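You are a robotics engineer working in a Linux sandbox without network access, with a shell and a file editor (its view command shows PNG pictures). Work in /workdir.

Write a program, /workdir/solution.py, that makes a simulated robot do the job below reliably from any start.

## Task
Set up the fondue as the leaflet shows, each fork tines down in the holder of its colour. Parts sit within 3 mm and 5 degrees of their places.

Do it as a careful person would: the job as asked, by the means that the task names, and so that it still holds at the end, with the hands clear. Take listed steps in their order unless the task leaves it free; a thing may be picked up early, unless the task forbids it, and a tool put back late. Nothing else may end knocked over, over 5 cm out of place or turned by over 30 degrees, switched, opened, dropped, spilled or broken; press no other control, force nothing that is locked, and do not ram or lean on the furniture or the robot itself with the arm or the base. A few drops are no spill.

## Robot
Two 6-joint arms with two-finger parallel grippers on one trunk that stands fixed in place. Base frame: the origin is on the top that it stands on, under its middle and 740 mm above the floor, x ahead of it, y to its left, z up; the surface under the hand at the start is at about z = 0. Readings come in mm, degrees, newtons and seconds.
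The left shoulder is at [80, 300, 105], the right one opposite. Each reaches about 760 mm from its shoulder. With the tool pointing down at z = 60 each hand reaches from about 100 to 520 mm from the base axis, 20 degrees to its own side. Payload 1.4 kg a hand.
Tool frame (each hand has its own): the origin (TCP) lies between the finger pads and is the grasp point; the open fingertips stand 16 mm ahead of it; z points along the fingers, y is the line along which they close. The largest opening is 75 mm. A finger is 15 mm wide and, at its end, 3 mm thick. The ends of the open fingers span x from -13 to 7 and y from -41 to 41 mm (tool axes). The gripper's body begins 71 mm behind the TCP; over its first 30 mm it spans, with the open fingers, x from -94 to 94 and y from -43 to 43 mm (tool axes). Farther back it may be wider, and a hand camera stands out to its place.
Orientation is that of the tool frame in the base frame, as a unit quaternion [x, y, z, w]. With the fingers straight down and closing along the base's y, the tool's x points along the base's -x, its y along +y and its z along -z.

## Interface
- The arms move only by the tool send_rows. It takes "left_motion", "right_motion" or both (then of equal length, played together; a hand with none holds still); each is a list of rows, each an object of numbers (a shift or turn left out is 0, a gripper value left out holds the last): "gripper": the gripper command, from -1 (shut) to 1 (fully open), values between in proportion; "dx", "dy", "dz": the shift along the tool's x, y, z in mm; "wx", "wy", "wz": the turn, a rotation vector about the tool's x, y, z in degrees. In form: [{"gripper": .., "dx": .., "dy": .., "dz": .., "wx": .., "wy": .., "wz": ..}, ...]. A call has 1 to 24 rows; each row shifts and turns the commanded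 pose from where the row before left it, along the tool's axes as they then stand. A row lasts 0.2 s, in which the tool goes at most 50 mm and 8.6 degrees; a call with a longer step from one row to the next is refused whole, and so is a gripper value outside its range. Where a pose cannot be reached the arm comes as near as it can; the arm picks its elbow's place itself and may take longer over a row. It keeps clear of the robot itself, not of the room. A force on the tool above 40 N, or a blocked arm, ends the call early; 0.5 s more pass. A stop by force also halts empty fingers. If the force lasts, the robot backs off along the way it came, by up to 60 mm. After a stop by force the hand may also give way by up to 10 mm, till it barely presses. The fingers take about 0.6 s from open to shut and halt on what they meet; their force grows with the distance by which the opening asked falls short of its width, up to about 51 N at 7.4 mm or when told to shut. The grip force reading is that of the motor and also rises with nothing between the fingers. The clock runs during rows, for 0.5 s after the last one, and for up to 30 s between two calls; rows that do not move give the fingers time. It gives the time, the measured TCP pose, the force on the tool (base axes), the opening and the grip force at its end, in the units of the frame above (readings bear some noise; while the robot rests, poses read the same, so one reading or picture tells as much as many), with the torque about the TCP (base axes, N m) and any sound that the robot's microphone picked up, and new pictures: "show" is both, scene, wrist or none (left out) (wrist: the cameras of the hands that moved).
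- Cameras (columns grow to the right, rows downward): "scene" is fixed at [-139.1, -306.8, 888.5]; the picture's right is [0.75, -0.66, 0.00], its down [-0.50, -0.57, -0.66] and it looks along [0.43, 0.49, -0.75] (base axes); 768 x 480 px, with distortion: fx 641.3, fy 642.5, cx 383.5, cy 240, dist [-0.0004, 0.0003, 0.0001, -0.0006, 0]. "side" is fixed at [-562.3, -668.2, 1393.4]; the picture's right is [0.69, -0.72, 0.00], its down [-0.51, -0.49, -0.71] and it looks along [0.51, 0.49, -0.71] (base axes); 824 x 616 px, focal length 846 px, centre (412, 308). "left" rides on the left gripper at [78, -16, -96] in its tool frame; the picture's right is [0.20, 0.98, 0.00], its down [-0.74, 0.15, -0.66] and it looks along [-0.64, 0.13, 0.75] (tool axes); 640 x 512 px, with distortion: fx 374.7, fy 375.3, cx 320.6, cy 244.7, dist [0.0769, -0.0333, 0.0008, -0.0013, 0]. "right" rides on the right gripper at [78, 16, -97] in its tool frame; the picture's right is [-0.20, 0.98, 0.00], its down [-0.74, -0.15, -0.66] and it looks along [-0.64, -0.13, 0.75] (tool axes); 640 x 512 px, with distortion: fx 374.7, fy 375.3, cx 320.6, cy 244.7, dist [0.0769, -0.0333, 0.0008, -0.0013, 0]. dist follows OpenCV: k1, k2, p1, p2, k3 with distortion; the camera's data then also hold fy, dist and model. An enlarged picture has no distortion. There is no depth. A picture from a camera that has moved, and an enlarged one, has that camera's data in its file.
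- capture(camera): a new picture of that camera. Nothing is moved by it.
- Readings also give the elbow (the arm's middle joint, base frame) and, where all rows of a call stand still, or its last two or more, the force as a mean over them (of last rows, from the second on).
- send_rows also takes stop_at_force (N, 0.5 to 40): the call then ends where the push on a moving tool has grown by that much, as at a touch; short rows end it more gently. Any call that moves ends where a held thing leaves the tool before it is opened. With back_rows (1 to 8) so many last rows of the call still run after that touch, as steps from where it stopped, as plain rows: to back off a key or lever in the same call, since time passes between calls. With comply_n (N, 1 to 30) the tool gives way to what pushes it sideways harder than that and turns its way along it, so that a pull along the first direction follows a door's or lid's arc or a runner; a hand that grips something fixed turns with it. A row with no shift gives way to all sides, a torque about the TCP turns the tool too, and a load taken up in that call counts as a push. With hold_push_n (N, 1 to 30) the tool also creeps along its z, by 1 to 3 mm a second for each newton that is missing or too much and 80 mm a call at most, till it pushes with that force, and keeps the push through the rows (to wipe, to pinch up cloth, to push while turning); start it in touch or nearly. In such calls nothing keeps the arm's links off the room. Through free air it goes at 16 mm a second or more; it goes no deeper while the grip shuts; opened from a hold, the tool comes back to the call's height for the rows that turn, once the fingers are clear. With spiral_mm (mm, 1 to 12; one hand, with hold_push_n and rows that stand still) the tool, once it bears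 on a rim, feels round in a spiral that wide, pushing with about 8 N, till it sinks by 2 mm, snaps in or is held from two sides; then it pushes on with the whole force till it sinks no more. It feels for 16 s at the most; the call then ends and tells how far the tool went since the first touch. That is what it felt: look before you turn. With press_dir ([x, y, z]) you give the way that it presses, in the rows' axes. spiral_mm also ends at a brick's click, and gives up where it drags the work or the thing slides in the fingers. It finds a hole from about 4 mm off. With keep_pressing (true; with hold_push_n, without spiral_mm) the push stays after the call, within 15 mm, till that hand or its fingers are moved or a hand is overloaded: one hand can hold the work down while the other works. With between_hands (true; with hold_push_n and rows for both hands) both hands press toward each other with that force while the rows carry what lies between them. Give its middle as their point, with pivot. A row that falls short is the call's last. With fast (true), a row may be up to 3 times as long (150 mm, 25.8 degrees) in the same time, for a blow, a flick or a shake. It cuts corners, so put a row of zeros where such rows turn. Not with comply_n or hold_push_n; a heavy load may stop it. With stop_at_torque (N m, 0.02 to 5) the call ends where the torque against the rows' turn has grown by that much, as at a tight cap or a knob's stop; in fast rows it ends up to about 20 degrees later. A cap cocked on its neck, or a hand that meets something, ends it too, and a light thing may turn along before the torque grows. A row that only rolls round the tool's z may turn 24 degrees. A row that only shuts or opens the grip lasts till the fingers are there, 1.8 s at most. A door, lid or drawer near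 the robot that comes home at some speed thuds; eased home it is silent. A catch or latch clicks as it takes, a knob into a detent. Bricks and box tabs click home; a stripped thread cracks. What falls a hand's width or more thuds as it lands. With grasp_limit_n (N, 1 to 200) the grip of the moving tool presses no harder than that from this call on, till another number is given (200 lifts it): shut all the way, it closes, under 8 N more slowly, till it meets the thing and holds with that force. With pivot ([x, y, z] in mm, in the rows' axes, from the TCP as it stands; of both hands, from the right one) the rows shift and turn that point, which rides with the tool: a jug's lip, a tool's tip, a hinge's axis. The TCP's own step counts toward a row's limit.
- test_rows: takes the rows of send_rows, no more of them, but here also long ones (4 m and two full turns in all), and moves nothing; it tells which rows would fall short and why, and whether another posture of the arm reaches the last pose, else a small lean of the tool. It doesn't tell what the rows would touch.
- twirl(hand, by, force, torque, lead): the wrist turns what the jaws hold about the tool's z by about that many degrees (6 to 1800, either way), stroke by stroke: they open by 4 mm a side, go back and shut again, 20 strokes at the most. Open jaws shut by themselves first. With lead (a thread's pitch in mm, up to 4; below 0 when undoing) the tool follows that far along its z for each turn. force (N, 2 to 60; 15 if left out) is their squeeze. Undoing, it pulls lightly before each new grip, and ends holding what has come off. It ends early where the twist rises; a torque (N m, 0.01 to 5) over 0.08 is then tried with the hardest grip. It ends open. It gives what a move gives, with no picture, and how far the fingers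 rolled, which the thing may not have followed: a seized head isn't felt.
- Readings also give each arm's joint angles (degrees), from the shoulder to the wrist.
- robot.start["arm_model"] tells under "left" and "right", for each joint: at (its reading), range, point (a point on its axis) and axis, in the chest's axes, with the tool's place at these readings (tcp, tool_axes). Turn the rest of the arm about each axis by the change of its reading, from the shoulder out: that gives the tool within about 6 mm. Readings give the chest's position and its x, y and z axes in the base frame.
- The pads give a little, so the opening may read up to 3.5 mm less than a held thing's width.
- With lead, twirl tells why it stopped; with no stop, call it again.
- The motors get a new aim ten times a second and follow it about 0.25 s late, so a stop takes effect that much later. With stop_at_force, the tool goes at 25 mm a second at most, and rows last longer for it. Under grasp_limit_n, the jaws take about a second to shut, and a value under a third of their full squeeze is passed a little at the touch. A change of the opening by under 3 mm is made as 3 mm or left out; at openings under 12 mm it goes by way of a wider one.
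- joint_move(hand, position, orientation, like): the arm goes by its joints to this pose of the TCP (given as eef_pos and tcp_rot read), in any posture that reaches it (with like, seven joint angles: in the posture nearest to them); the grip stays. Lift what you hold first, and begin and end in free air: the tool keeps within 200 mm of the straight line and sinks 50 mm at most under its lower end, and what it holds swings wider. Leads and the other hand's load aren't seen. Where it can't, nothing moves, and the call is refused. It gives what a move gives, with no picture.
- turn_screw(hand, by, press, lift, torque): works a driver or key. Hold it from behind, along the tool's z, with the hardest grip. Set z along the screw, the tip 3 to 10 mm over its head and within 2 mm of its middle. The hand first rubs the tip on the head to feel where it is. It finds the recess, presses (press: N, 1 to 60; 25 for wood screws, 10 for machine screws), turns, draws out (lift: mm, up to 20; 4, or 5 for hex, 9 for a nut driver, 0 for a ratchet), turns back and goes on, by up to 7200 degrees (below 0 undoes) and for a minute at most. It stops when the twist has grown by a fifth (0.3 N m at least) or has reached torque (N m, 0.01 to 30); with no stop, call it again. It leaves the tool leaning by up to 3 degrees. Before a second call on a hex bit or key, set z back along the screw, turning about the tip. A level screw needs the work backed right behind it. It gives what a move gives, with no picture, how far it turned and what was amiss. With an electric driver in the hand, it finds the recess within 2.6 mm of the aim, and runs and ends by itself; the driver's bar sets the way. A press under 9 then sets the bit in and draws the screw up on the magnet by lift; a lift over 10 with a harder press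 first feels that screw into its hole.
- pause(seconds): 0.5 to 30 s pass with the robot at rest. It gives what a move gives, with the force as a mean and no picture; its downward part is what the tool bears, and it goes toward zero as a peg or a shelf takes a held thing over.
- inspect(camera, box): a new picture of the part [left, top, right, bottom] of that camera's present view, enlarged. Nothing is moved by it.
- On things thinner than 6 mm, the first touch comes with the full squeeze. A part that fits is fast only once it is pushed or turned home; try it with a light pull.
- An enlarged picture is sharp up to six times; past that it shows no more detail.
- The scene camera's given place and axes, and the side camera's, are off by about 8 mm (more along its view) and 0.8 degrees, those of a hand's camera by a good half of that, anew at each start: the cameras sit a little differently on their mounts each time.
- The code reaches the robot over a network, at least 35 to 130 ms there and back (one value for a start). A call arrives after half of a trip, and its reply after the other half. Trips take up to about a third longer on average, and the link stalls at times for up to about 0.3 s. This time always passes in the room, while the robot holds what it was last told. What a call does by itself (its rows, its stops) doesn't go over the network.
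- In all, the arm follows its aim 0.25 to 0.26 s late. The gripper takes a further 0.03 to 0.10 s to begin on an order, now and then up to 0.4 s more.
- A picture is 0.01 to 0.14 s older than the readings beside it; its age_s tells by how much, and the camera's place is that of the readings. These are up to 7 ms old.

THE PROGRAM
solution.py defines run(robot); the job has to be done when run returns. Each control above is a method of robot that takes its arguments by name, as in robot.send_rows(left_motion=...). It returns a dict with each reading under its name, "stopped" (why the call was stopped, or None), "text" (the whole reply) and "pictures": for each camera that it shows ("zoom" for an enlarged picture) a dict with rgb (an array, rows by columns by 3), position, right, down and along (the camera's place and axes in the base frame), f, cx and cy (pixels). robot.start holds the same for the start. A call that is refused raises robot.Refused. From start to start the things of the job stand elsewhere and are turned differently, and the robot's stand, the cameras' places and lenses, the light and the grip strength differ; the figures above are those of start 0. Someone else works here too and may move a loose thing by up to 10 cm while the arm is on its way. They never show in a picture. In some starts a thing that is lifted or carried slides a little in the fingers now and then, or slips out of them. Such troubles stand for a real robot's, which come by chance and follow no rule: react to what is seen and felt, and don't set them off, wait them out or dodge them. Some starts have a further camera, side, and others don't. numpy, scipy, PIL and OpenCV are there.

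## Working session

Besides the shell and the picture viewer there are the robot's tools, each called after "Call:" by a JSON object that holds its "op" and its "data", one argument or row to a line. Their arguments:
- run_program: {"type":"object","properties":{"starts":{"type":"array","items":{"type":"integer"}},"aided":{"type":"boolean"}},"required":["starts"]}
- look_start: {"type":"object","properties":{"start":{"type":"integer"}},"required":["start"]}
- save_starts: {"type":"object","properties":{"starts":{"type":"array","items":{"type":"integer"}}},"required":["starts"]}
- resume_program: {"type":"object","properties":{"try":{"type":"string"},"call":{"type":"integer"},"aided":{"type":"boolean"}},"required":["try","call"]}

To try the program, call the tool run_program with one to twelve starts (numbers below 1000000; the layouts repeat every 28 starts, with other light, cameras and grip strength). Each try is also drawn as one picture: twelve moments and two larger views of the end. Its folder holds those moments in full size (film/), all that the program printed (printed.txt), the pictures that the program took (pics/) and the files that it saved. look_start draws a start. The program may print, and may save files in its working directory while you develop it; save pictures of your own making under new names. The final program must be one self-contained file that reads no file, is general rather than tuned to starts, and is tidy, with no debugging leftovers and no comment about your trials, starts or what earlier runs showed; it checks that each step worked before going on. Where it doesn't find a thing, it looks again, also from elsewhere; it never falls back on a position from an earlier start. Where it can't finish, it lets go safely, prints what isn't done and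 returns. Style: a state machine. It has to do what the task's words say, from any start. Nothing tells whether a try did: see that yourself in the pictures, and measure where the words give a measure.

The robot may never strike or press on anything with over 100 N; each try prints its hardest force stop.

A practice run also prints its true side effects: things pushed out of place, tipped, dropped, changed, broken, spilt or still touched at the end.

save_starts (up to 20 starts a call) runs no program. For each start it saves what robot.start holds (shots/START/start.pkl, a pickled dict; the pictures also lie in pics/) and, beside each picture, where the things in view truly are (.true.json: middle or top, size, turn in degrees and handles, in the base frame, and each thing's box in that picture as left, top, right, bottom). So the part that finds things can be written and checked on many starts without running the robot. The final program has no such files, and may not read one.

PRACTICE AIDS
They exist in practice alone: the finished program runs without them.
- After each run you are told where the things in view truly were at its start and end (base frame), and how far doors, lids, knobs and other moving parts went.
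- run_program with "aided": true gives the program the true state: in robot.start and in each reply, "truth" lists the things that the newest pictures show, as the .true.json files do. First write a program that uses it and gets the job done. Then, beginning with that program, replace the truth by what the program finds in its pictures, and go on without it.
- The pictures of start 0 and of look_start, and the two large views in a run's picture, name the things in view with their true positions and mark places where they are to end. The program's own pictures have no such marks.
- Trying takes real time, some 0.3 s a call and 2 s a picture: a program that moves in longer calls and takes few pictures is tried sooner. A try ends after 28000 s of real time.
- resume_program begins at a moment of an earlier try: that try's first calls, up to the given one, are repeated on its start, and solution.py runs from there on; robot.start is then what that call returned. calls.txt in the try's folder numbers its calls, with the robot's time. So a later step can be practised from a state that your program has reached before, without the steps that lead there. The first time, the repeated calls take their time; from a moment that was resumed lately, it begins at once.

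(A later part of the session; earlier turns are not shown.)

```bash
cd /workdir/dev/src; cat f_arm.py h_room.py
```

```text
# ---------------------------------------------------------------- the arms

UPPER_ARM, FOREARM, FOREARM_BEND, WRIST_LINK, HAND_LENGTH, HAND_OFFSET = 264.0, 245.0, 60.0, 74.0, 166.6, 44.0
LOWEST, HIGHEST = np.array([-140, -88, 29, -88, -88, -118]), np.array([140, 118, 175, 88, 88, 118])
JOINT_AXES = (2, 1, 1, 1, 0, 2)
LINK_WEIGHTS = ((0, (0, 0, 0)), (14, (0, 0, 132)), (10, (-55, 0, 122)), (4.7, (0, 0, 50)), (4, (0, 0, 40)), (8, (4, 0, 72)))
FULL_GAP = 75.0


def link_poses(q):
    """Poses of the six links and of the tool against the arm's foot."""
    q, T, poses = np.asarray(q), np.eye(4), []
    steps = (0, 0, 0), (20, 0, 0), (0, 0, UPPER_ARM), (-FOREARM_BEND, 0, FOREARM), (0, 0, WRIST_LINK), (0, 0, 0)
    for i, (step, axis) in enumerate(zip(steps, JOINT_AXES)):
        T = T @ at(*step) @ about(axis, q[..., i])
        poses.append(T)
    return [*poses, T @ at(HAND_OFFSET, 0, HAND_LENGTH)]


def joint_angles(T):
    """The joint angles for tool poses against the arm's foot; the elbow's is 0 where they are out of reach."""
    wrist = (T @ at(-HAND_OFFSET, 0, -HAND_LENGTH))[..., :3, 3]
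    swing = bearing(wrist)
    R = rz(-swing) @ T
    yaw = -np.arcsin(np.clip(R[..., 1, 2], -1, 1)) / RAD
    pitch = wrap(np.arctan2(R[..., 0, 2], R[..., 2, 2]) / RAD - 150) + 150
    roll = bearing((rx(-yaw) @ ry(-pitch) @ R)[..., 0])
    out = norm(wrist[..., :2]) - 20 - WRIST_LINK * np.sin(pitch * RAD)
    up = wrist[..., 2] - WRIST_LINK * np.cos(pitch * RAD)
    forearm = np.hypot(FOREARM, FOREARM_BEND)
    fold = (out ** 2 + up ** 2 - UPPER_ARM ** 2 - forearm ** 2) / (2 * UPPER_ARM * forearm)
    bend = np.arccos(np.clip(fold, -1, 1))
    shoulder = (np.arctan2(out, up) - np.arctan2(forearm * np.sin(bend), UPPER_ARM + forearm * np.cos(bend))) / RAD
    elbow = (bend + np.arctan2(FOREARM_BEND, FOREARM)) / RAD * (np.abs(fold) < 0.98)
    return np.stack([swing, shoulder, elbow, pitch - shoulder - elbow, yaw, roll], -1)


class Tool(Frame):
    """Where a hand truly is. Each joint differs from its reading by an offset, a bend under load, backlash and play."""

    OFFSET, BEND, LASH, PLAY, LOAD = (slice(i, min(i + 6, 25)) for i in range(0, 25, 6))
    PLAY_SIGMAS = np.array([0.06, 0.05, 0.05, 0.08, 0.08, 0.08])
    SIGMAS = np.r_[1.2, 1.2, 1.5, 2.2, 2.2, 2.2, 0, 0.04, 0.05, 0.25, 0.6, 0, [0.04] * 6, PLAY_SIGMAS, 0]

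    def __init__(self, foot, read):
        super().__init__(parent=foot)
        self.values = np.zeros(25)
        self.values[self.BEND], self.values[self.LASH] = (0, 0.03, 0.04, 0.4, 1.2, 0), (-0.11, -0.01, 0, -0.02, -0.07, -0.03)
        self.read, self.heading, self.load_place = read, np.zeros(6), np.zeros(3)
        self.correct(0)

    def torques(self, q):
        """Gravity's torques on the joints (N m): from the arm itself, and from each newton of a load."""
        poses = link_poses(q)
        origins, axes = (np.array([T[:3, k] for T, k in zip(poses, columns)]) for columns in ([3] * 6, JOINT_AXES))
        places = np.array([carry(T, place) for T, (_, place) in zip(poses, LINK_WEIGHTS)] + [carry(poses[6], self.load_place)])
        each = (np.cross(places[:, None] - origins, -UP) * axes).sum(2) / 1000
        return np.array([weight for weight, _ in LINK_WEIGHTS]) @ np.tril(each[:6]), each[6]

    def errors(self, q):
        own, load = self.torques(q)
        v = self.values
        return v[self.OFFSET] + v[self.BEND] * (own + v[self.LOAD] * load) + v[self.LASH] * self.heading + v[self.PLAY]

    def correct(self, step):
        self.values += step
        self.q = self.read + self.errors(self.read)
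        self.poses = link_poses(self.q)
        self.T = self.poses[6]

    def slopes(self):
        J = np.array([np.r_[np.cross(T[:3, k], self.T[:3, 3] - T[:3, 3]) * RAD, T[:3, k]] for T, k in zip(self.poses, JOINT_AXES)]).T
        own, load = self.torques(self.read)
        return np.c_[J, J * (own + self.values[self.LOAD] * load), J * self.heading, J, J @ (self.values[self.BEND] * load)]

    def follow(self, read, belief):
        moved, self.read = read - self.read, read
        self.heading = np.clip(self.heading + moved / 0.1, -1, 1)
        keep = np.exp(-np.sqrt(norm(moved) / 10))
        self.values[self.PLAY] *= keep
        belief.loosen(self.slots[self.PLAY], self.PLAY_SIGMAS * np.sqrt(1 - keep ** 2), keep)
        self.correct(0)

    def bear(self, weight, place, belief):
        self.values[self.LOAD], self.load_place = weight, place
        belief.loosen(self.slots[self.LOAD], [weight / 2], 0)
        self.correct(0)


class Stopped(Exception):
    """The robot ended a move early."""


class Arm:
    GIVE = np.array([0, 0.28, 0.28, 7, 7, 7])           # degrees by which the motors give way for each N m of a load
    STICK = np.array([0.5, 0.5, 0.7, 1.1, 1.1, 1.1])    # degrees by which friction may hold the joints off their command
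    MOST_TRIM = np.array([10, 10, 10, 3, 3, 3])

    def __init__(self, robot, belief, name, team):
        self.robot, self.belief, self.name, self.team = robot, belief, name, team
        self.side = 1 if name == "left" else -1
        self.drawn_foot = at(60, 300 * self.side, 104.8)
        self.foot = belief.add(Frame(self.drawn_foot), (2, 2, 4, 0.7, 0.9, 0.2))
        self.command = self.read_pose(robot.start)
        self.tool = belief.add(Tool(self.foot, joint_angles(inv(self.drawn_foot) @ self.command)), Tool.SIGMAS)
        mount = inv(self.command) @ camera_pose(robot.start["pictures"][name])
        self.camera = belief.add(Frame(mount, self.tool), (4, 3, 5.5, 0.35, 0.35, 0.35))
        self.body = PALM, camera_housing(self.side)
        self.body_skin = np.vstack([shape.skin(3, 0.2) for shape in self.body])
        self.held, self.grip, self.weight, self.trim = None, None, 0.0, np.zeros(6)
        self.note(robot.start)

    def read_pose(self, reply):
        return pose(Rotation.from_quat(reply[self.name + "_tcp_rot"]).as_matrix(), reply[self.name + "_eef_pos"])

    def note(self, reply):
        self.tool.follow(joint_angles(inv(self.drawn_foot) @ self.read_pose(reply)), self.belief)
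        self.gap = reply[self.name + "_finger_gap"]

    def distrust(self):
        """Opens the calibration to correction again."""
        self.belief.loosen(self.tool.slots[Tool.OFFSET], 0.15 * Tool.SIGMAS[Tool.OFFSET])

    def parts(self, q=None, gap=None):
        """The fingers, the hand's body and the links, as they stand now or at other joint angles."""
        poses = self.tool.poses if q is None else link_poses(q)
        return [Frame(poses[6], self.foot, fingers(round(gap or self.gap, 1)), 1.0),
                *[Frame(poses[6], self.foot, shape, 2.0) for shape in self.body],
                *[Frame(T, self.foot, shape) for T, shape in zip(poses, LINKS)]]

    def angles(self, poses):
        return joint_angles(inv(self.foot.world) @ poses)

    def leeway(self, q):
        """Degrees to the nearest joint limit."""
        read = q - self.tool.errors(self.tool.read)
        return np.minimum(read - LOWEST, HIGHEST - read).min(-1)

    def bear(self, thing):
        """Reckons from now on with the weight of this thing in the hand, or with none."""
        self.weight = thing.weight if thing else 0.0
        self.tool.bear(self.weight, carry(thing.T, thing.shape.middle) if thing else np.zeros(3), self.belief)

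    def sag(self, read):
        return self.GIVE * self.weight * self.tool.torques(read)[1]

    def commanded(self):
        return joint_angles(inv(self.drawn_foot) @ self.command)

    def rebase(self):
        """The robot may shift its command unasked; in free air it can't lie far from where the arm has come to rest."""
        lag = self.tool.read - self.sag(self.tool.read) - self.commanded()
        self.command = self.drawn_foot @ link_poses(self.commanded() + lag - lag.clip(-self.STICK, self.STICK))[6]

    def send(self, path, gap=None, **options):
        """Moves through these true joint angles, one row each."""
        reads = [q - self.tool.errors(q - self.tool.errors(q)) for q in path]
        return self.play(self.drawn_foot @ link_poses([read - self.sag(read) for read in reads])[6], gap, **options)

    def play(self, commands, gap=None, **options):
        for first in range(0, len(commands), 24):
            rows = []
            for command in commands[first:first + 24]:
                step, self.command = inv(self.command) @ command, command
                rows.append(dict(zip(("dx", "dy", "dz", "wx", "wy", "wz"), np.r_[step[:3, 3], turn_of(step[:3, :3])].tolist())))
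                if gap is not None:
                    rows[-1]["gripper"] = float(np.clip(2 * gap / FULL_GAP - 1, -1, 1))
            reply = self.robot.send_rows(**{self.name + "_motion": rows}, **options)
            for arm in self.team:
                arm.note(reply)
            if reply["stopped"]:
                self.command, self.trim = self.read_pose(reply), np.zeros(6)
                raise Stopped(reply["stopped"])
        return reply

    def rest(self, rows=1, gap=None, **options):
        return self.play([self.command] * rows, gap, **options)

    def aimed(self):
        """The true joint angles that the present command asks for."""
        read = self.commanded() + self.sag(self.commanded())
        return read + self.tool.errors(read)

    def swing(self, stops, speed=1.0, gap=None, **options):
        """Moves the joints evenly to each of these true angles in turn, easing in and out."""
        path, start = [], self.aimed()
        for stop in stops:
            for count in itertools.count(1):
                shares = np.arange(count + 1) / count
                leg = start + np.outer(0.3 * shares + 0.35 * (1 - np.cos(np.pi * shares)), stop - start)
                T = link_poses(leg)[6]
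                steps = inv(T[:-1]) @ T[1:]
                if norm(steps[:, :3, 3]).max() < 44 * speed and norm(turn_of(steps[:, :3, :3])).max() < 8 * speed:
                    break
            path, start = [*path, *leg[1:]], stop
        self.trim = np.zeros(6)
        self.send(path, gap, **options)
        self.rebase()

    def slide(self, goal, pace=6.0, **options):
        """Moves the tool straight to a true pose, by so many mm in each row."""
        start = self.foot.world @ link_poses(self.aimed())[6]
        way = change(start, changed(goal, self.trim))
        count = int(max(norm(way[:3]) / pace, norm(way[3:]) / min(pace / 2, 6))) + 1
        self.send(self.angles(np.array([changed(start, way * (i + 1) / count) for i in range(count)])), **options)

    def draw_off(self, shift):
        """Moves the tool straight into free air."""
        self.slide(at(*shift) @ self.tool.world)
        self.rebase()

    def settle(self, goal, point, within, tries=4, **options):
        """Slides to a true pose and trims till a point that rides with the tool is within so many mm of its place."""
        for _ in range(tries):
            self.slide(goal, **options)
            error = change(self.tool.world @ at(*point), goal @ at(*point))
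            if norm(error[:3]) < within and norm(error[3:]) < 0.5 + within:
                break
            step = lever(-goal[:3, :3] @ point) @ (error * (0.7, 0.7, 0.7, 0.5, 0.5, 0.5))
            self.trim = np.clip(self.trim + step, -self.MOST_TRIM, self.MOST_TRIM)
        return error
# ---------------------------------------------------------------- the room: clearance, routes and places to look from

class Setback(Exception):
    """A step did not work out."""


def framed(cameras, spots, distance):
    """Which spots lie within distance and well inside the pictures of these hand cameras, clear of shut fingers."""
    local = carry(inv(cameras), spots)
    across, down = (local[..., i] / local[..., 2].clip(1) for i in (0, 1))
    return (np.abs(across) < 0.72) & (down > -0.54) & (down < np.minimum(1.2 * np.abs(across) - 0.22, 0.25)) & (norm(local) < distance)


def shortest_way(lengths, risks, toll, patience):
    """A way from stop 0 to stop 1 with a small sum of lengths and tolls. The more tolls were asked, the more risks are shunned."""
    costs = np.full(lengths.shape, np.nan)
    while True:
        asked = np.isfinite(costs).sum() / 4 + np.isinf(costs).sum() / 2
        hopes = np.where(np.isnan(costs), lengths * (1 + asked * risks) if asked < patience else np.inf, costs)
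        totals, before = dijkstra(hopes, indices=1, return_predecessors=True)
        if totals[0] == np.inf:
            return None
        way = [0]
        while way[-1] != 1:
            way.append(before[way[-1]])
        untried = [leg for leg in chain(way) if np.isnan(costs[leg])]
        if not untried:
            return way
        i, j = max(untried, key=lambda leg: hopes[leg])
        costs[i, j] = costs[j, i] = lengths[i, j] + toll(i, j)


class Room:
    LOW_CLUTTER, HIGH_CLUTTER = 170, 290      # how high things that are not part of the set may stand, near and far
    SWEEP = np.array([9, 9, 8, 5, 4, 3])      # mm that the hand moves for each degree of each joint, at most
    SCATTER = np.array([12, 10, 15, 15, 15, 25])

    def __init__(self, robot):
        self.belief, self.arms = Belief(), []
        self.arms += [Arm(robot, self.belief, name, self.arms) for name in ("left", "right")]
        self.slate, self.stack, self.forks = fondue_set()
        self.things = [self.belief.add(thing, np.ones(6)) for thing in (self.slate, *self.stack, *self.forks)]
        self.mast = Frame(shape=MAST)
        self.bare_votes, self.under = np.zeros(len(TABLE)), np.zeros(len(TABLE), bool)
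        self.openness = np.full(TABLE_SIZE, -60.0)
        self.finger_skin = fingers(0).skin(3, 0.2)
        self.link_skins = [shape.skin(40) for shape in LINKS]
        self.random = np.random.default_rng(0)

    @property
    def bare(self):
        return self.bare_votes > 0

    def other(self, arm):
        return self.arms[arm is self.arms[0]]

    def standing(self, without=()):
        return [thing for thing in self.things if thing.known and thing not in without]

    def obstacles(self, arm):
        return [*self.standing([arm.held]), self.mast, *self.other(arm).parts()]

    def claim(self, things):
        """Maps the ground that is bare or under these things; something unknown may stand on the rest, if that is wide."""
        for thing in things:
            self.under |= KDTree(carry(thing.world, thing.shape.surface)[:, :2]).query(TABLE[:, :2])[0] < 14
        unknown = np.pad(~(self.bare | self.under).reshape(TABLE_SIZE), 3, constant_values=True)
        unknown = ndimage.binary_opening(unknown, np.ones((3, 3)))[3:-3, 3:-3]
        if not unknown.all():
            signed = ndimage.distance_transform_edt(~unknown) - ndimage.distance_transform_edt(unknown)
            self.openness = TABLE_STEP * (signed - np.sign(signed) / 2)

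    def room_from_clutter(self, arm, points):
        """Distance of each point from where something unknown may stand."""
        reach = norm(points[..., :2] - arm.foot.world[:2, 3])
        height = np.clip(self.LOW_CLUTTER + 1.4 * (reach - 330), self.LOW_CLUTTER, self.HIGH_CLUTTER)
        cells = np.moveaxis((points - TABLE[0])[..., :2] / TABLE_STEP, -1, 0)
        return np.maximum(points[..., 2] - height, ndimage.map_coordinates(self.openness, cells, order=1, cval=-60))

    @staticmethod
    def nearest(points, obstacles):
        """Distance of each point from the nearest of the obstacles."""
        room, flat = np.full(points.shape[:-1], 45.0), points.reshape(-1, 3)
        low, high = flat.min(0), flat.max(0)
        for obstacle in obstacles:
            T = obstacle.world
            middle = carry(T, obstacle.shape.middle)
            if norm(middle - middle.clip(low, high)) < obstacle.shape.radius + 45:
                room = np.minimum(room, obstacle.shape.distance(carry(inv(T), flat)).reshape(room.shape))
        return room

    def clearance(self, arm, q, gap, obstacles, load=None, floor=0):
        """The room round each point of an arm, its hand and its load at these joint angles: from what is known, and from clutter."""
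        poses = [arm.foot.world @ T for T in link_poses(q)]
        points = np.vstack([self.finger_skin + np.outer(np.sign(self.finger_skin[:, 1] + 1e-9), (0, gap / 2, 0)), arm.body_skin])
        pads = 0.07 * (norm(points[:, [0, 2]]) - 25).clip(0)
        if load:
            points, pads = np.vstack([points, carry(load.T, load.shape.surface)]), np.r_[pads, np.zeros(len(load.shape.surface))]
        points = carry(poses[6], points)
        own = np.minimum(*(LINKS[i].distance(carry(inv(poses[i]), points)) for i in (0, 1)))
        upper_arm, *links = (carry(poses[i], self.link_skins[i]) for i in (1, 2, 3, 4))
        room = np.minimum(np.minimum(points[..., 2] - floor, own), self.nearest(points, obstacles)) - pads
        room = np.c_[room, self.nearest(np.concatenate([upper_arm, *links], 1), obstacles) - 10]
        return room, self.room_from_clutter(arm, np.concatenate([points, *links], 1))

    def room_to_move(self, arm, q):
        return [room.min(1) for room in self.clearance(arm, q, arm.gap, self.obstacles(arm), arm.held, 15)]

    @staticmethod
    def raised(arm, q, level):
        """Joint angles that bring the tool up to a level, unturned if the arm can do that."""
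        T = link_poses(q)[6]
        rise = max(level - T[2, 3], 0)
        straight = joint_angles(up(rise) @ T)
        return straight if arm.leeway(straight) > 2 else q - (0, rise / norm(T[:2, 3]) / RAD, 0, 0, 0, 0)

    def route(self, arm, goal):
        """Joint angles to pass through on the shortest clear way to the goal, found in a map of likely stops."""
        ends = np.array([arm.aimed(), goal])
        hands, spare = link_poses(ends)[6][:, :3, 3], np.array(self.room_to_move(arm, ends))

        def tolls(q):
            """What it costs to pass at these angles: near its ends a way may be about as tight as they are."""
            away = norm(link_poses(q)[6][:, None, :3, 3] - hands)
            wanted = np.minimum((spare[:, None] - 1.5 + 0.12 * away).min(2), 22)
            lack, exposure = (wanted - self.room_to_move(arm, q)).clip(0)
            return np.where(lack > 0.4 * wanted[0].clip(0), np.inf, 6 * lack + exposure + 0.1 * exposure ** 2)

        def toll(a, b):
            path, total = np.linspace(a, b, int(np.abs(b - a) @ self.SWEEP / 16) + 4)[1:-1], 0
            for part in (path[1::2], path[::2]):
                total += tolls(part).sum() if total < np.inf else 0
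            return total

        if arm.leeway(goal) < 0:
            raise Setback(f"the {arm.name} arm can't reach that far")
        if toll(*ends) < 3:
            return [goal]
        highs = np.array([[self.raised(arm, q, max(hand[2] + rise, hands[:, 2].max() + rise - 60)) for q, hand in zip(ends, hands)]
                          for rise in (20, 45, 80, 130, 200)])
        stops = np.vstack([ends, *highs, highs.mean(1)])
        for count in (120, 300):
            shares, spreads = self.random.uniform(-0.3, 1.3, (count, 1)).clip(0, 1), self.random.uniform(0.1, 2, (count, 1))
            drawn = ends[0] + shares * (ends[1] - ends[0]) + spreads * self.random.normal((0, -15, 0, 0, 0, 0), self.SCATTER, (count, 6))
            stops = np.vstack([stops, drawn[arm.leeway(drawn) > 2]])
            stops = stops[np.r_[True, True, tolls(stops[2:]) < 3]]
            low = np.exp(-link_poses((stops[:, None] + stops) / 2)[6][..., 2, 3] / 70)
            way = shortest_way(norm((stops[:, None] - stops) * self.SWEEP) / 16 + 4, 0.1 * low, lambda i, j: toll(stops[i], stops[j]), count)
            if way:
                return list(stops[way[1:]])
        raise Setback(f"no clear way for the {arm.name} arm")

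    def go(self, arm, goal):
        arm.swing(self.route(arm, goal), 0.5 if arm.held else 0.9)

    def park(self, arm):
        goal = np.array([10 * arm.side, -25, 85, 75, 0, 0])
        if np.abs(arm.aimed() - goal).max() > 5:
            self.go(arm, goal)

    def vantage(self, arm, spots, weights, distance, liking=lambda eyes: 1, slant=45):
        """Joint angles from which the hand's camera sees most of these spots, and how much that is worth."""
        count, random = 6000, self.random
        aims = spots[random.choice(len(spots), count, p=weights / weights.sum())]
        cameras = (pose(p=aims) @ rz(random.uniform(0, 360, count)) @ ry(180 - random.uniform(0, slant, count))
                   @ up(-distance * random.uniform(0.8, 1.25, count)) @ rz(random.uniform(0, 360, count))
                   @ rx(-random.uniform(8, 24, count)))
        q = arm.angles(cameras @ inv(arm.camera.T))
        reachable = arm.leeway(q) > 4
        cameras, q = cameras[reachable], q[reachable]
        eyes = cameras[:, :3, 3]
        worths = framed(cameras, spots, 1.6 * distance) * unit(eyes[:, None] - spots)[..., 2].clip(0) ** (90 / slant - 1) * weights
        factor = liking(eyes) * (1 - 0.001 * np.abs(q - arm.tool.q) @ (1, 1, 1, 0.5, 0.5, 0.3))
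        order, best, screens = np.argsort(-worths.sum(1) * factor), (None, 0.0), self.obstacles(arm)
        for batch in np.array_split(order, len(order) // 50 + 1):
            if not len(batch) or worths[batch[0]].sum() * factor[batch[0]] <= 1.1 * best[1]:
                break
            for i in batch[np.minimum(*self.room_to_move(arm, q[batch])) > 22]:
                worth = worths[i] @ in_sight(spots, eyes[i], screens) * factor[i]
                best = (q[i], worth) if worth > best[1] else best
        return best
```

```bash
cd /workdir/dev/src; cat i_watch.py j_plan.py
```

```text
# ---------------------------------------------------------------- keeping the belief up to date with the hands' cameras

class Watch(Room):
    EXPECTED, SOUGHT = 0.62, 0.75       # the share of its edges that a thing has to show, where it is expected and elsewhere
    NUDGE = np.array([2.5, 2.5, 1, 1, 1, 2])    # how far a thing may have been pushed and still be followed

    def __init__(self, robot):
        super().__init__(robot)
        self.holder_votes = np.zeros((len(HOLDERS), len(COLOURS)))

    def view(self, arm, blockers):
        picture = arm.rest(2, show="wrist")["pictures"][arm.name]
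        return View(picture, arm.camera, [part for each in blockers for part in each.parts()])

    def sight_fingers(self, arm):
        """Finds how the hand's camera sits against its fingers."""
        for gap in (FULL_GAP, 40, 10):
            arm.rest(3, gap)
            view = self.view(arm, [])
            tips = Frame(parent=arm.tool, shape=fingers(arm.gap))
            fit = Fit(view, tips, [], self.belief.doubt(tips, view), starts=60)
            if fit.share < self.SOUGHT:
                return False
            self.belief.learn(fit)
        return True

    def look(self, arm):
        """Takes in a new picture from a hand's camera, and gives the things that it shows."""
        view, things = self.view(arm, self.arms), self.standing()
        table = self.table_colour(view)
        things.sort(key=lambda thing: -len(Trace(view, thing, self.standing()).points))
        seen = [thing for thing in things if self.follow(arm, view, table, thing)]
        seen += [thing for thing in self.things if thing.missing and self.find(view, table, thing)]
        if self.slate in seen:
            self.read_holders(view, table)
        self.note_bare_table(view)
        return seen

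    def follow(self, arm, view, table, thing):
        """Fits a thing where it is expected, or notes that it is missing there."""
        others, prior = self.standing([thing]), self.belief.doubt(thing, view)
        fit = Fit(view, thing, others, prior)
        loose, vague = thing.parent is None, np.trace(prior[:3, :3]) > 8 ** 2
        if fit.count >= 50 and fit.share < self.SOUGHT and not vague:
            nudged = Fit(view, thing, others, prior + np.diag(self.NUDGE ** 2))
            if nudged.share > max(self.SOUGHT, fit.share + 0.15):
                fit = nudged
                self.belief.loosen(thing.slots, self.NUDGE)
        if vague:
            seen = fit.count >= 35 and fit.share > self.SOUGHT and (not loose or colour_match(view, table, fit.placed, others) >= 0.5)
        else:
            seen = fit.count >= 20 and fit.share > self.EXPECTED
        if seen:
            self.belief.learn(fit)
            thing.missing = False
        elif loose and not thing.missing and fit.count >= 30 and (vague or fit.share < 0.5) and view.shows(thing, others) > 0.7:
            thing.missing = True
            arm.distrust()
        return seen

    def find(self, view, table, thing):
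        """Searches a whole view for a thing."""
        others = [other for other in self.standing([thing]) if other.parent is not thing and not other.missing]
        fits = []
        for doubt in (thing.FOUND, thing.FALLEN)[:1 + thing.fallen]:
            def fitted(T):
                probe = Frame(T, shape=thing.shape)
                return Fit(view, probe, others, self.belief.doubt(probe, view) + np.diag(np.square(doubt)), (4, 4, 6, 4, 4, 6))

            for T in likely_poses(view, table, thing, others):
                fits.append(fitted(T))
                if fits[-1].share > 0.5 and ROUND < thing.period < 180:
                    fits += [fitted(T @ rz(spin)) for spin in range(ROUND, thing.period, ROUND)]
            fits = [fit for fit in fits if fit.share > self.SOUGHT and (fit.count > 150 or view.shows(fit.placed, others) > 0.8)
                    and colour_match(view, table, fit.placed, others) >= 0.5]
            if fits:
                fit = max(fits, key=lambda each: each.gain)
                thing.T, thing.known, thing.missing, fit.thing = fit.thing.T, True, False, thing
                self.belief.loosen(thing.slots, doubt, 0)
                self.belief.learn(fit)
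                return True
        return False

    def read_holders(self, view, table):
        for votes, (x, y) in zip(self.holder_votes, HOLDERS):
            values = view.colours(carry(self.slate.world, circle(8, HOLDER_TOP + 0.5) + (x, y, 0)), self.standing())
            votes += [has_colour(values, table, colour).sum() for colour in COLOURS]
        order = max(itertools.permutations(range(len(HOLDERS))), key=lambda each: self.holder_votes[each, range(len(COLOURS))].sum())
        if (self.holder_votes[order, range(len(COLOURS))] > 0.6 * self.holder_votes.sum(1)[list(order)] + 4).sum() >= len(COLOURS) - 1:
            for fork, holder in zip(self.forks, order):
                fork.offset = (*HOLDERS[holder], HOLDER_FLOOR)

    def table_colour(self, view, sure=False):
        """The table's colour in a view: where it is known to be bare, else beside the things, else (unless sure) anywhere."""
        beside = ndimage.binary_dilation(self.under.reshape(TABLE_SIZE), iterations=2).ravel() & ~self.under
        for spots in (self.bare, beside) if sure else (self.bare, beside, TABLE[:, 0] < 560):
            values = view.colours(TABLE[spots], self.standing())
            if len(values) >= 20:
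                return np.median(values[values.sum(1) >= np.percentile(values.sum(1), 20)], 0)
        return None if sure else np.median(view.levels[3], (0, 1))

    def note_bare_table(self, view):
        self.claim([thing for thing in self.standing() if thing.parent is None])
        table = self.table_colour(view, True)
        shown = np.all([view.sees(TABLE + step, self.standing()) for step in circle(16, 0, 4)], 0)
        shown &= unit(view.world[:3, 3] - TABLE)[:, 2] > 0.6
        if shown.any() and table is not None:
            values = view.sample(view.project(TABLE[shown, None] + np.column_stack(grid(*[np.arange(-10, 11, 2.5)] * 2, [0])))[0], 1)
            bare = ~shown
            bare[shown] = (np.ptp(values.mean(2), axis=1) < 0.08 * table.mean()) & has_colour(values, table, "table").all(1)
            bare = ndimage.binary_opening(bare.reshape(TABLE_SIZE), np.ones((3, 3))).ravel()
            self.bare_votes = np.clip(self.bare_votes + shown * np.where(bare, 1, -0.6), -3, 3)
            self.claim([])

    def look_for(self, things, most=14):
        """Looks from one place after another till these things are found; tells whether they are."""
        spots = TABLE[(TABLE % (2 * TABLE_STEP) == 0).all(1)]
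        weights, eyes_tried = np.exp(-(norm((spots - (400, 180, 0)) / (290, 480, 1)) ** 4)), []
        for _ in range(most):
            lost = [thing for thing in things if thing.missing]
            if not lost:
                break
            near = [np.exp(-(norm(spots - carry(thing.world, thing.shape.middle)) / 130) ** 2) for thing in lost if thing.known]
            wanted = weights * (0.1 + 0.9 * (len(near) < len(lost)) + 10 * sum(near))

            def liking(eyes):
                return np.prod([1 - 0.7 * np.exp(-(norm(eyes - eye) / 120) ** 2) for eye in eyes_tried], 0)

            (q, _), arm = max(((self.vantage(arm, spots, wanted, 380, liking), arm) for arm in self.arms), key=lambda each: each[0][1])
            if q is None:
                break
            self.park(self.other(arm))
            self.go(arm, q)
            if not arm.held and arm.gap > 15:
                arm.rest(3, 10)
            self.look(arm)
            eyes_tried.append(arm.camera.world[:3, 3])
            weights[framed(arm.camera.world, spots, 600)] *= 0.2
        return not any(thing.missing for thing in things)
# ---------------------------------------------------------------- choosing arms, grips, and places to pass things on

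HOVER = 22          # how far clear of a thing the fingers stop for a first look, and a part over its seat
DETOUR = 12         # what a hand-over costs against other ways


def withdrawn(grip, distance):
    """The tool's pose in the thing's frame, so far back from a grip."""
    return at(*grip.out * distance) @ grip.pose


def ends(grips):
    """The tool's poses in the thing's frame at these grips, and where the way to them begins."""
    return np.array([[withdrawn(grip, share * (grip.depth + HOVER)) for grip in grips] for share in (0, 1)])


class Planner(Watch):
    def seat(self, thing):
        """A thing's pose on its support."""
        return pose(self.slate.world[:3, :3], carry(thing.support.world, thing.offset))

    def target(self, thing):
        """Where to put a thing: as near to its place on the slate as to that on its support."""
        return (self.seat(thing) + self.slate.world @ at(*thing.place)) / 2

    @staticmethod
    def strain(arm, poses):
        """How near an arm comes to its limits in going through the poses along the first axis."""
        leeway = arm.leeway(arm.angles(poses)).min(0)
        return np.where(leeway > 3, 40 / leeway.clip(3), np.inf)

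    def awkwardness(self, arm, poses, gap, obstacles):
        """The strain of these poses and how little room they leave; infinite where they can't be had."""
        costs = self.strain(arm, poses).ravel()
        for stage in poses.reshape(len(poses), -1, 4, 4):
            left = np.flatnonzero(np.isfinite(costs))
            for batch in np.array_split(left, len(left) // 300 + 1) if len(left) else ():
                room, from_clutter = self.clearance(arm, arm.angles(stage[batch]), gap, obstacles)
                costs[batch] += np.where(room.min(1) > 0.3, 0.25 * np.exp(-room.clip(0) / 6).sum(1), np.inf)
                costs[batch] += 0.02 * (20 - from_clutter).clip(0, 60).sum(1)
        return costs.reshape(poses.shape[1:-2])

    def fixed(self, without):
        return [*self.standing([without]), self.mast]

    def pick_costs(self, arm, thing, T, grips):
        obstacles = [*self.fixed(thing), Frame(T, shape=thing.shape)]
        return self.awkwardness(arm, T @ ends(grips), max(grip.opening for grip in grips), obstacles) + [grip.cost for grip in grips]

    def put_costs(self, arm, thing, goals, grips, depth):
        """The cost of bringing a thing down to each goal (rows) with each grip (columns), and of leaving it there."""
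        held, left = goals[:, None] @ ends(grips)[:, None]
        gap = min(grips[0].width + 12, FULL_GAP)
        return self.awkwardness(arm, np.array([held, left, up(depth + HOVER) @ held]), gap, self.fixed(thing))

    def seat_costs(self, arm, thing, grips):
        return self.put_costs(arm, thing, self.seat(thing) @ rz(np.arange(0, 360, thing.period)), grips, thing.depth)

    def best_taking(self, arm, thing):
        """The cost and the grip with which an arm would best take a fork from the other, to seat it."""
        grips = [grip for grip in thing.grips if grip.kind == "take"][::len(TURNS)]
        if not grips:
            return np.inf, None
        costs = self.seat_costs(arm, thing, grips).min(0) + [grip.cost for grip in grips]
        return DETOUR + costs.min(), grips[costs.argmin()]

    def finish_costs(self, arm, thing):
        """For each of a thing's grips, the cost of seating it once this arm holds it so."""
        passed_on = np.where([grip.kind == "offer" for grip in thing.grips], self.best_taking(self.other(arm), thing)[0], np.inf)
        return np.minimum(self.seat_costs(arm, thing, thing.grips).min(0), passed_on)

    def best_pick(self, thing, whim):
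        """The arm and the grip (give or take a whim) to pick a thing up with: to seat it, or to bring it within the other arm's reach."""
        picks = np.array([self.pick_costs(arm, thing, thing.world, thing.grips) for arm in self.arms])
        if not np.isfinite(picks).any():
            raise Setback(f"no hand can get at the {thing.name}")
        finishes = np.array([self.finish_costs(arm, thing) if np.isfinite(costs).any() else costs for arm, costs in zip(self.arms, picks)])
        costs = picks + finishes.clip(None, 1000) + self.random.uniform(0, whim, picks.shape)
        arm, grip = np.unravel_index(costs.argmin(), costs.shape)
        return self.arms[arm], thing.grips[grip]

    @staticmethod
    def present_grip(arm):
        return arm.grip._replace(pose=inv(arm.held.T))

    def best_seating(self, arm):
        """The turn with which an arm best seats what it holds, or None if it can't."""
        costs = self.seat_costs(arm, arm.held, [self.present_grip(arm)])[:, 0]
        return rz(costs.argmin() * arm.held.period) if np.isfinite(costs).any() else None

    def free_spots(self, thing):
        """Poses in which a thing would lie on bare table, and how much room each leaves round it."""
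        bare = self.bare | (self.nearest(TABLE + (0, 0, 5), [Frame(thing.origin, shape=thing.shape)]) < 1)
        bare &= self.nearest(TABLE + (0, 0, 5), self.fixed(thing)) > 10
        poses = (pose(p=TABLE[bare])[:, None] @ rz(TURNS) @ thing.on_table).reshape(-1, 4, 4)
        outlines = carry(poses, thing.shape.surface[::5]) * (1, 1, 0)
        return poses, KDTree(TABLE[~bare]).query(outlines)[0].min(1)

    def best_spot(self, arm, passing_on=True):
        """Where an arm should set down what it holds, for one of the arms to seat it from there."""
        thing = arm.held
        if thing in self.forks:
            thing.face(-UP)
        grip = self.present_grip(arm)
        poses, room = self.free_spots(thing)
        costs = self.strain(arm, poses @ ends([grip])) + np.where(room > 22, 250 / room.clip(22, 70), np.inf)
        chosen = self.random.permutation(np.flatnonzero(np.isfinite(costs)))[:300]
        poses, costs, takers = poses[chosen], costs[chosen], []
        for taker in self.arms if passing_on else ():
            finishes = self.finish_costs(taker, thing)
            if np.isfinite(finishes).any():
                takers.append((taker, [each for each, cost in zip(thing.grips, finishes) if cost < np.inf], finishes[finishes < np.inf]))
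        hopes = costs + np.min([(self.strain(taker, poses[:, None] @ ends(grips)[:, None]) + finishes).min(1)
                                for taker, grips, finishes in takers] or [0 * costs], 0)
        options = []
        for i in np.argsort(hopes)[:np.isfinite(hopes).sum()]:
            cost = costs[i] + self.put_costs(arm, thing, poses[i:i + 1], [grip], 0)[0, 0]
            if np.isfinite(cost) and takers:
                cost += min((self.pick_costs(taker, thing, poses[i], grips) + finishes).min() for taker, grips, finishes in takers)
            options += [(cost, i)] * bool(np.isfinite(cost))
            if len(options) == 10:
                break
        if not options:
            raise Setback(f"no free spot for the {thing.name}")
        return poses[min(options)[1]]

    def best_meeting(self, giver, grip):
        """Joint angles at which one arm offers its fork, and the turn about it with which the other takes this grip."""
        taker, fork, count = self.other(giver), giver.held, 4000
        places = self.random.uniform((200, -120, 140), (460, 160, 340), (count, 3))
        forks = pose(Rotation.from_quat(self.random.normal(size=(count, 4))).as_matrix(), places) @ up(-grip.pose[2, 3])
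        gives = forks @ ends([self.present_grip(giver)])
        costs = self.strain(giver, gives) + 0.01 * places[:, 2]
        forks, gives, costs = forks[costs < np.inf], gives[:, costs < np.inf], costs[costs < np.inf]
        takes = forks[:, None] @ rz(TURNS) @ ends([grip])[:, None]
        hopes, options = costs[:, None] + self.strain(taker, takes), []
        for i in np.argsort(hopes.min(1))[:np.isfinite(hopes.min(1)).sum()]:
            q = giver.angles(gives[0, i])
            if min(room.min() for room in self.clearance(giver, q[None], giver.gap, self.fixed(fork), fork)) > 30:
                totals = costs[i] + self.awkwardness(taker, takes[:, i], grip.opening, [*self.fixed(fork), *giver.parts(q)])
                k = totals.argmin()
                if totals[k] < np.inf:
                    leaving = self.awkwardness(giver, gives[:, i:i + 1], giver.grip.opening, taker.parts(taker.angles(takes[0, i, k]), 12))
                    options += [(totals[k] + leaving[0], i, k)] * bool(leaving[0] < np.inf)
            if len(options) == 25:
                break
        if not options:
            raise Setback(f"the hands can't meet with the {fork.name}")
        _, i, k = min(options)
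        return giver.angles(gives[0, i]), grip._replace(pose=rz(TURNS[k]) @ grip.pose)
```

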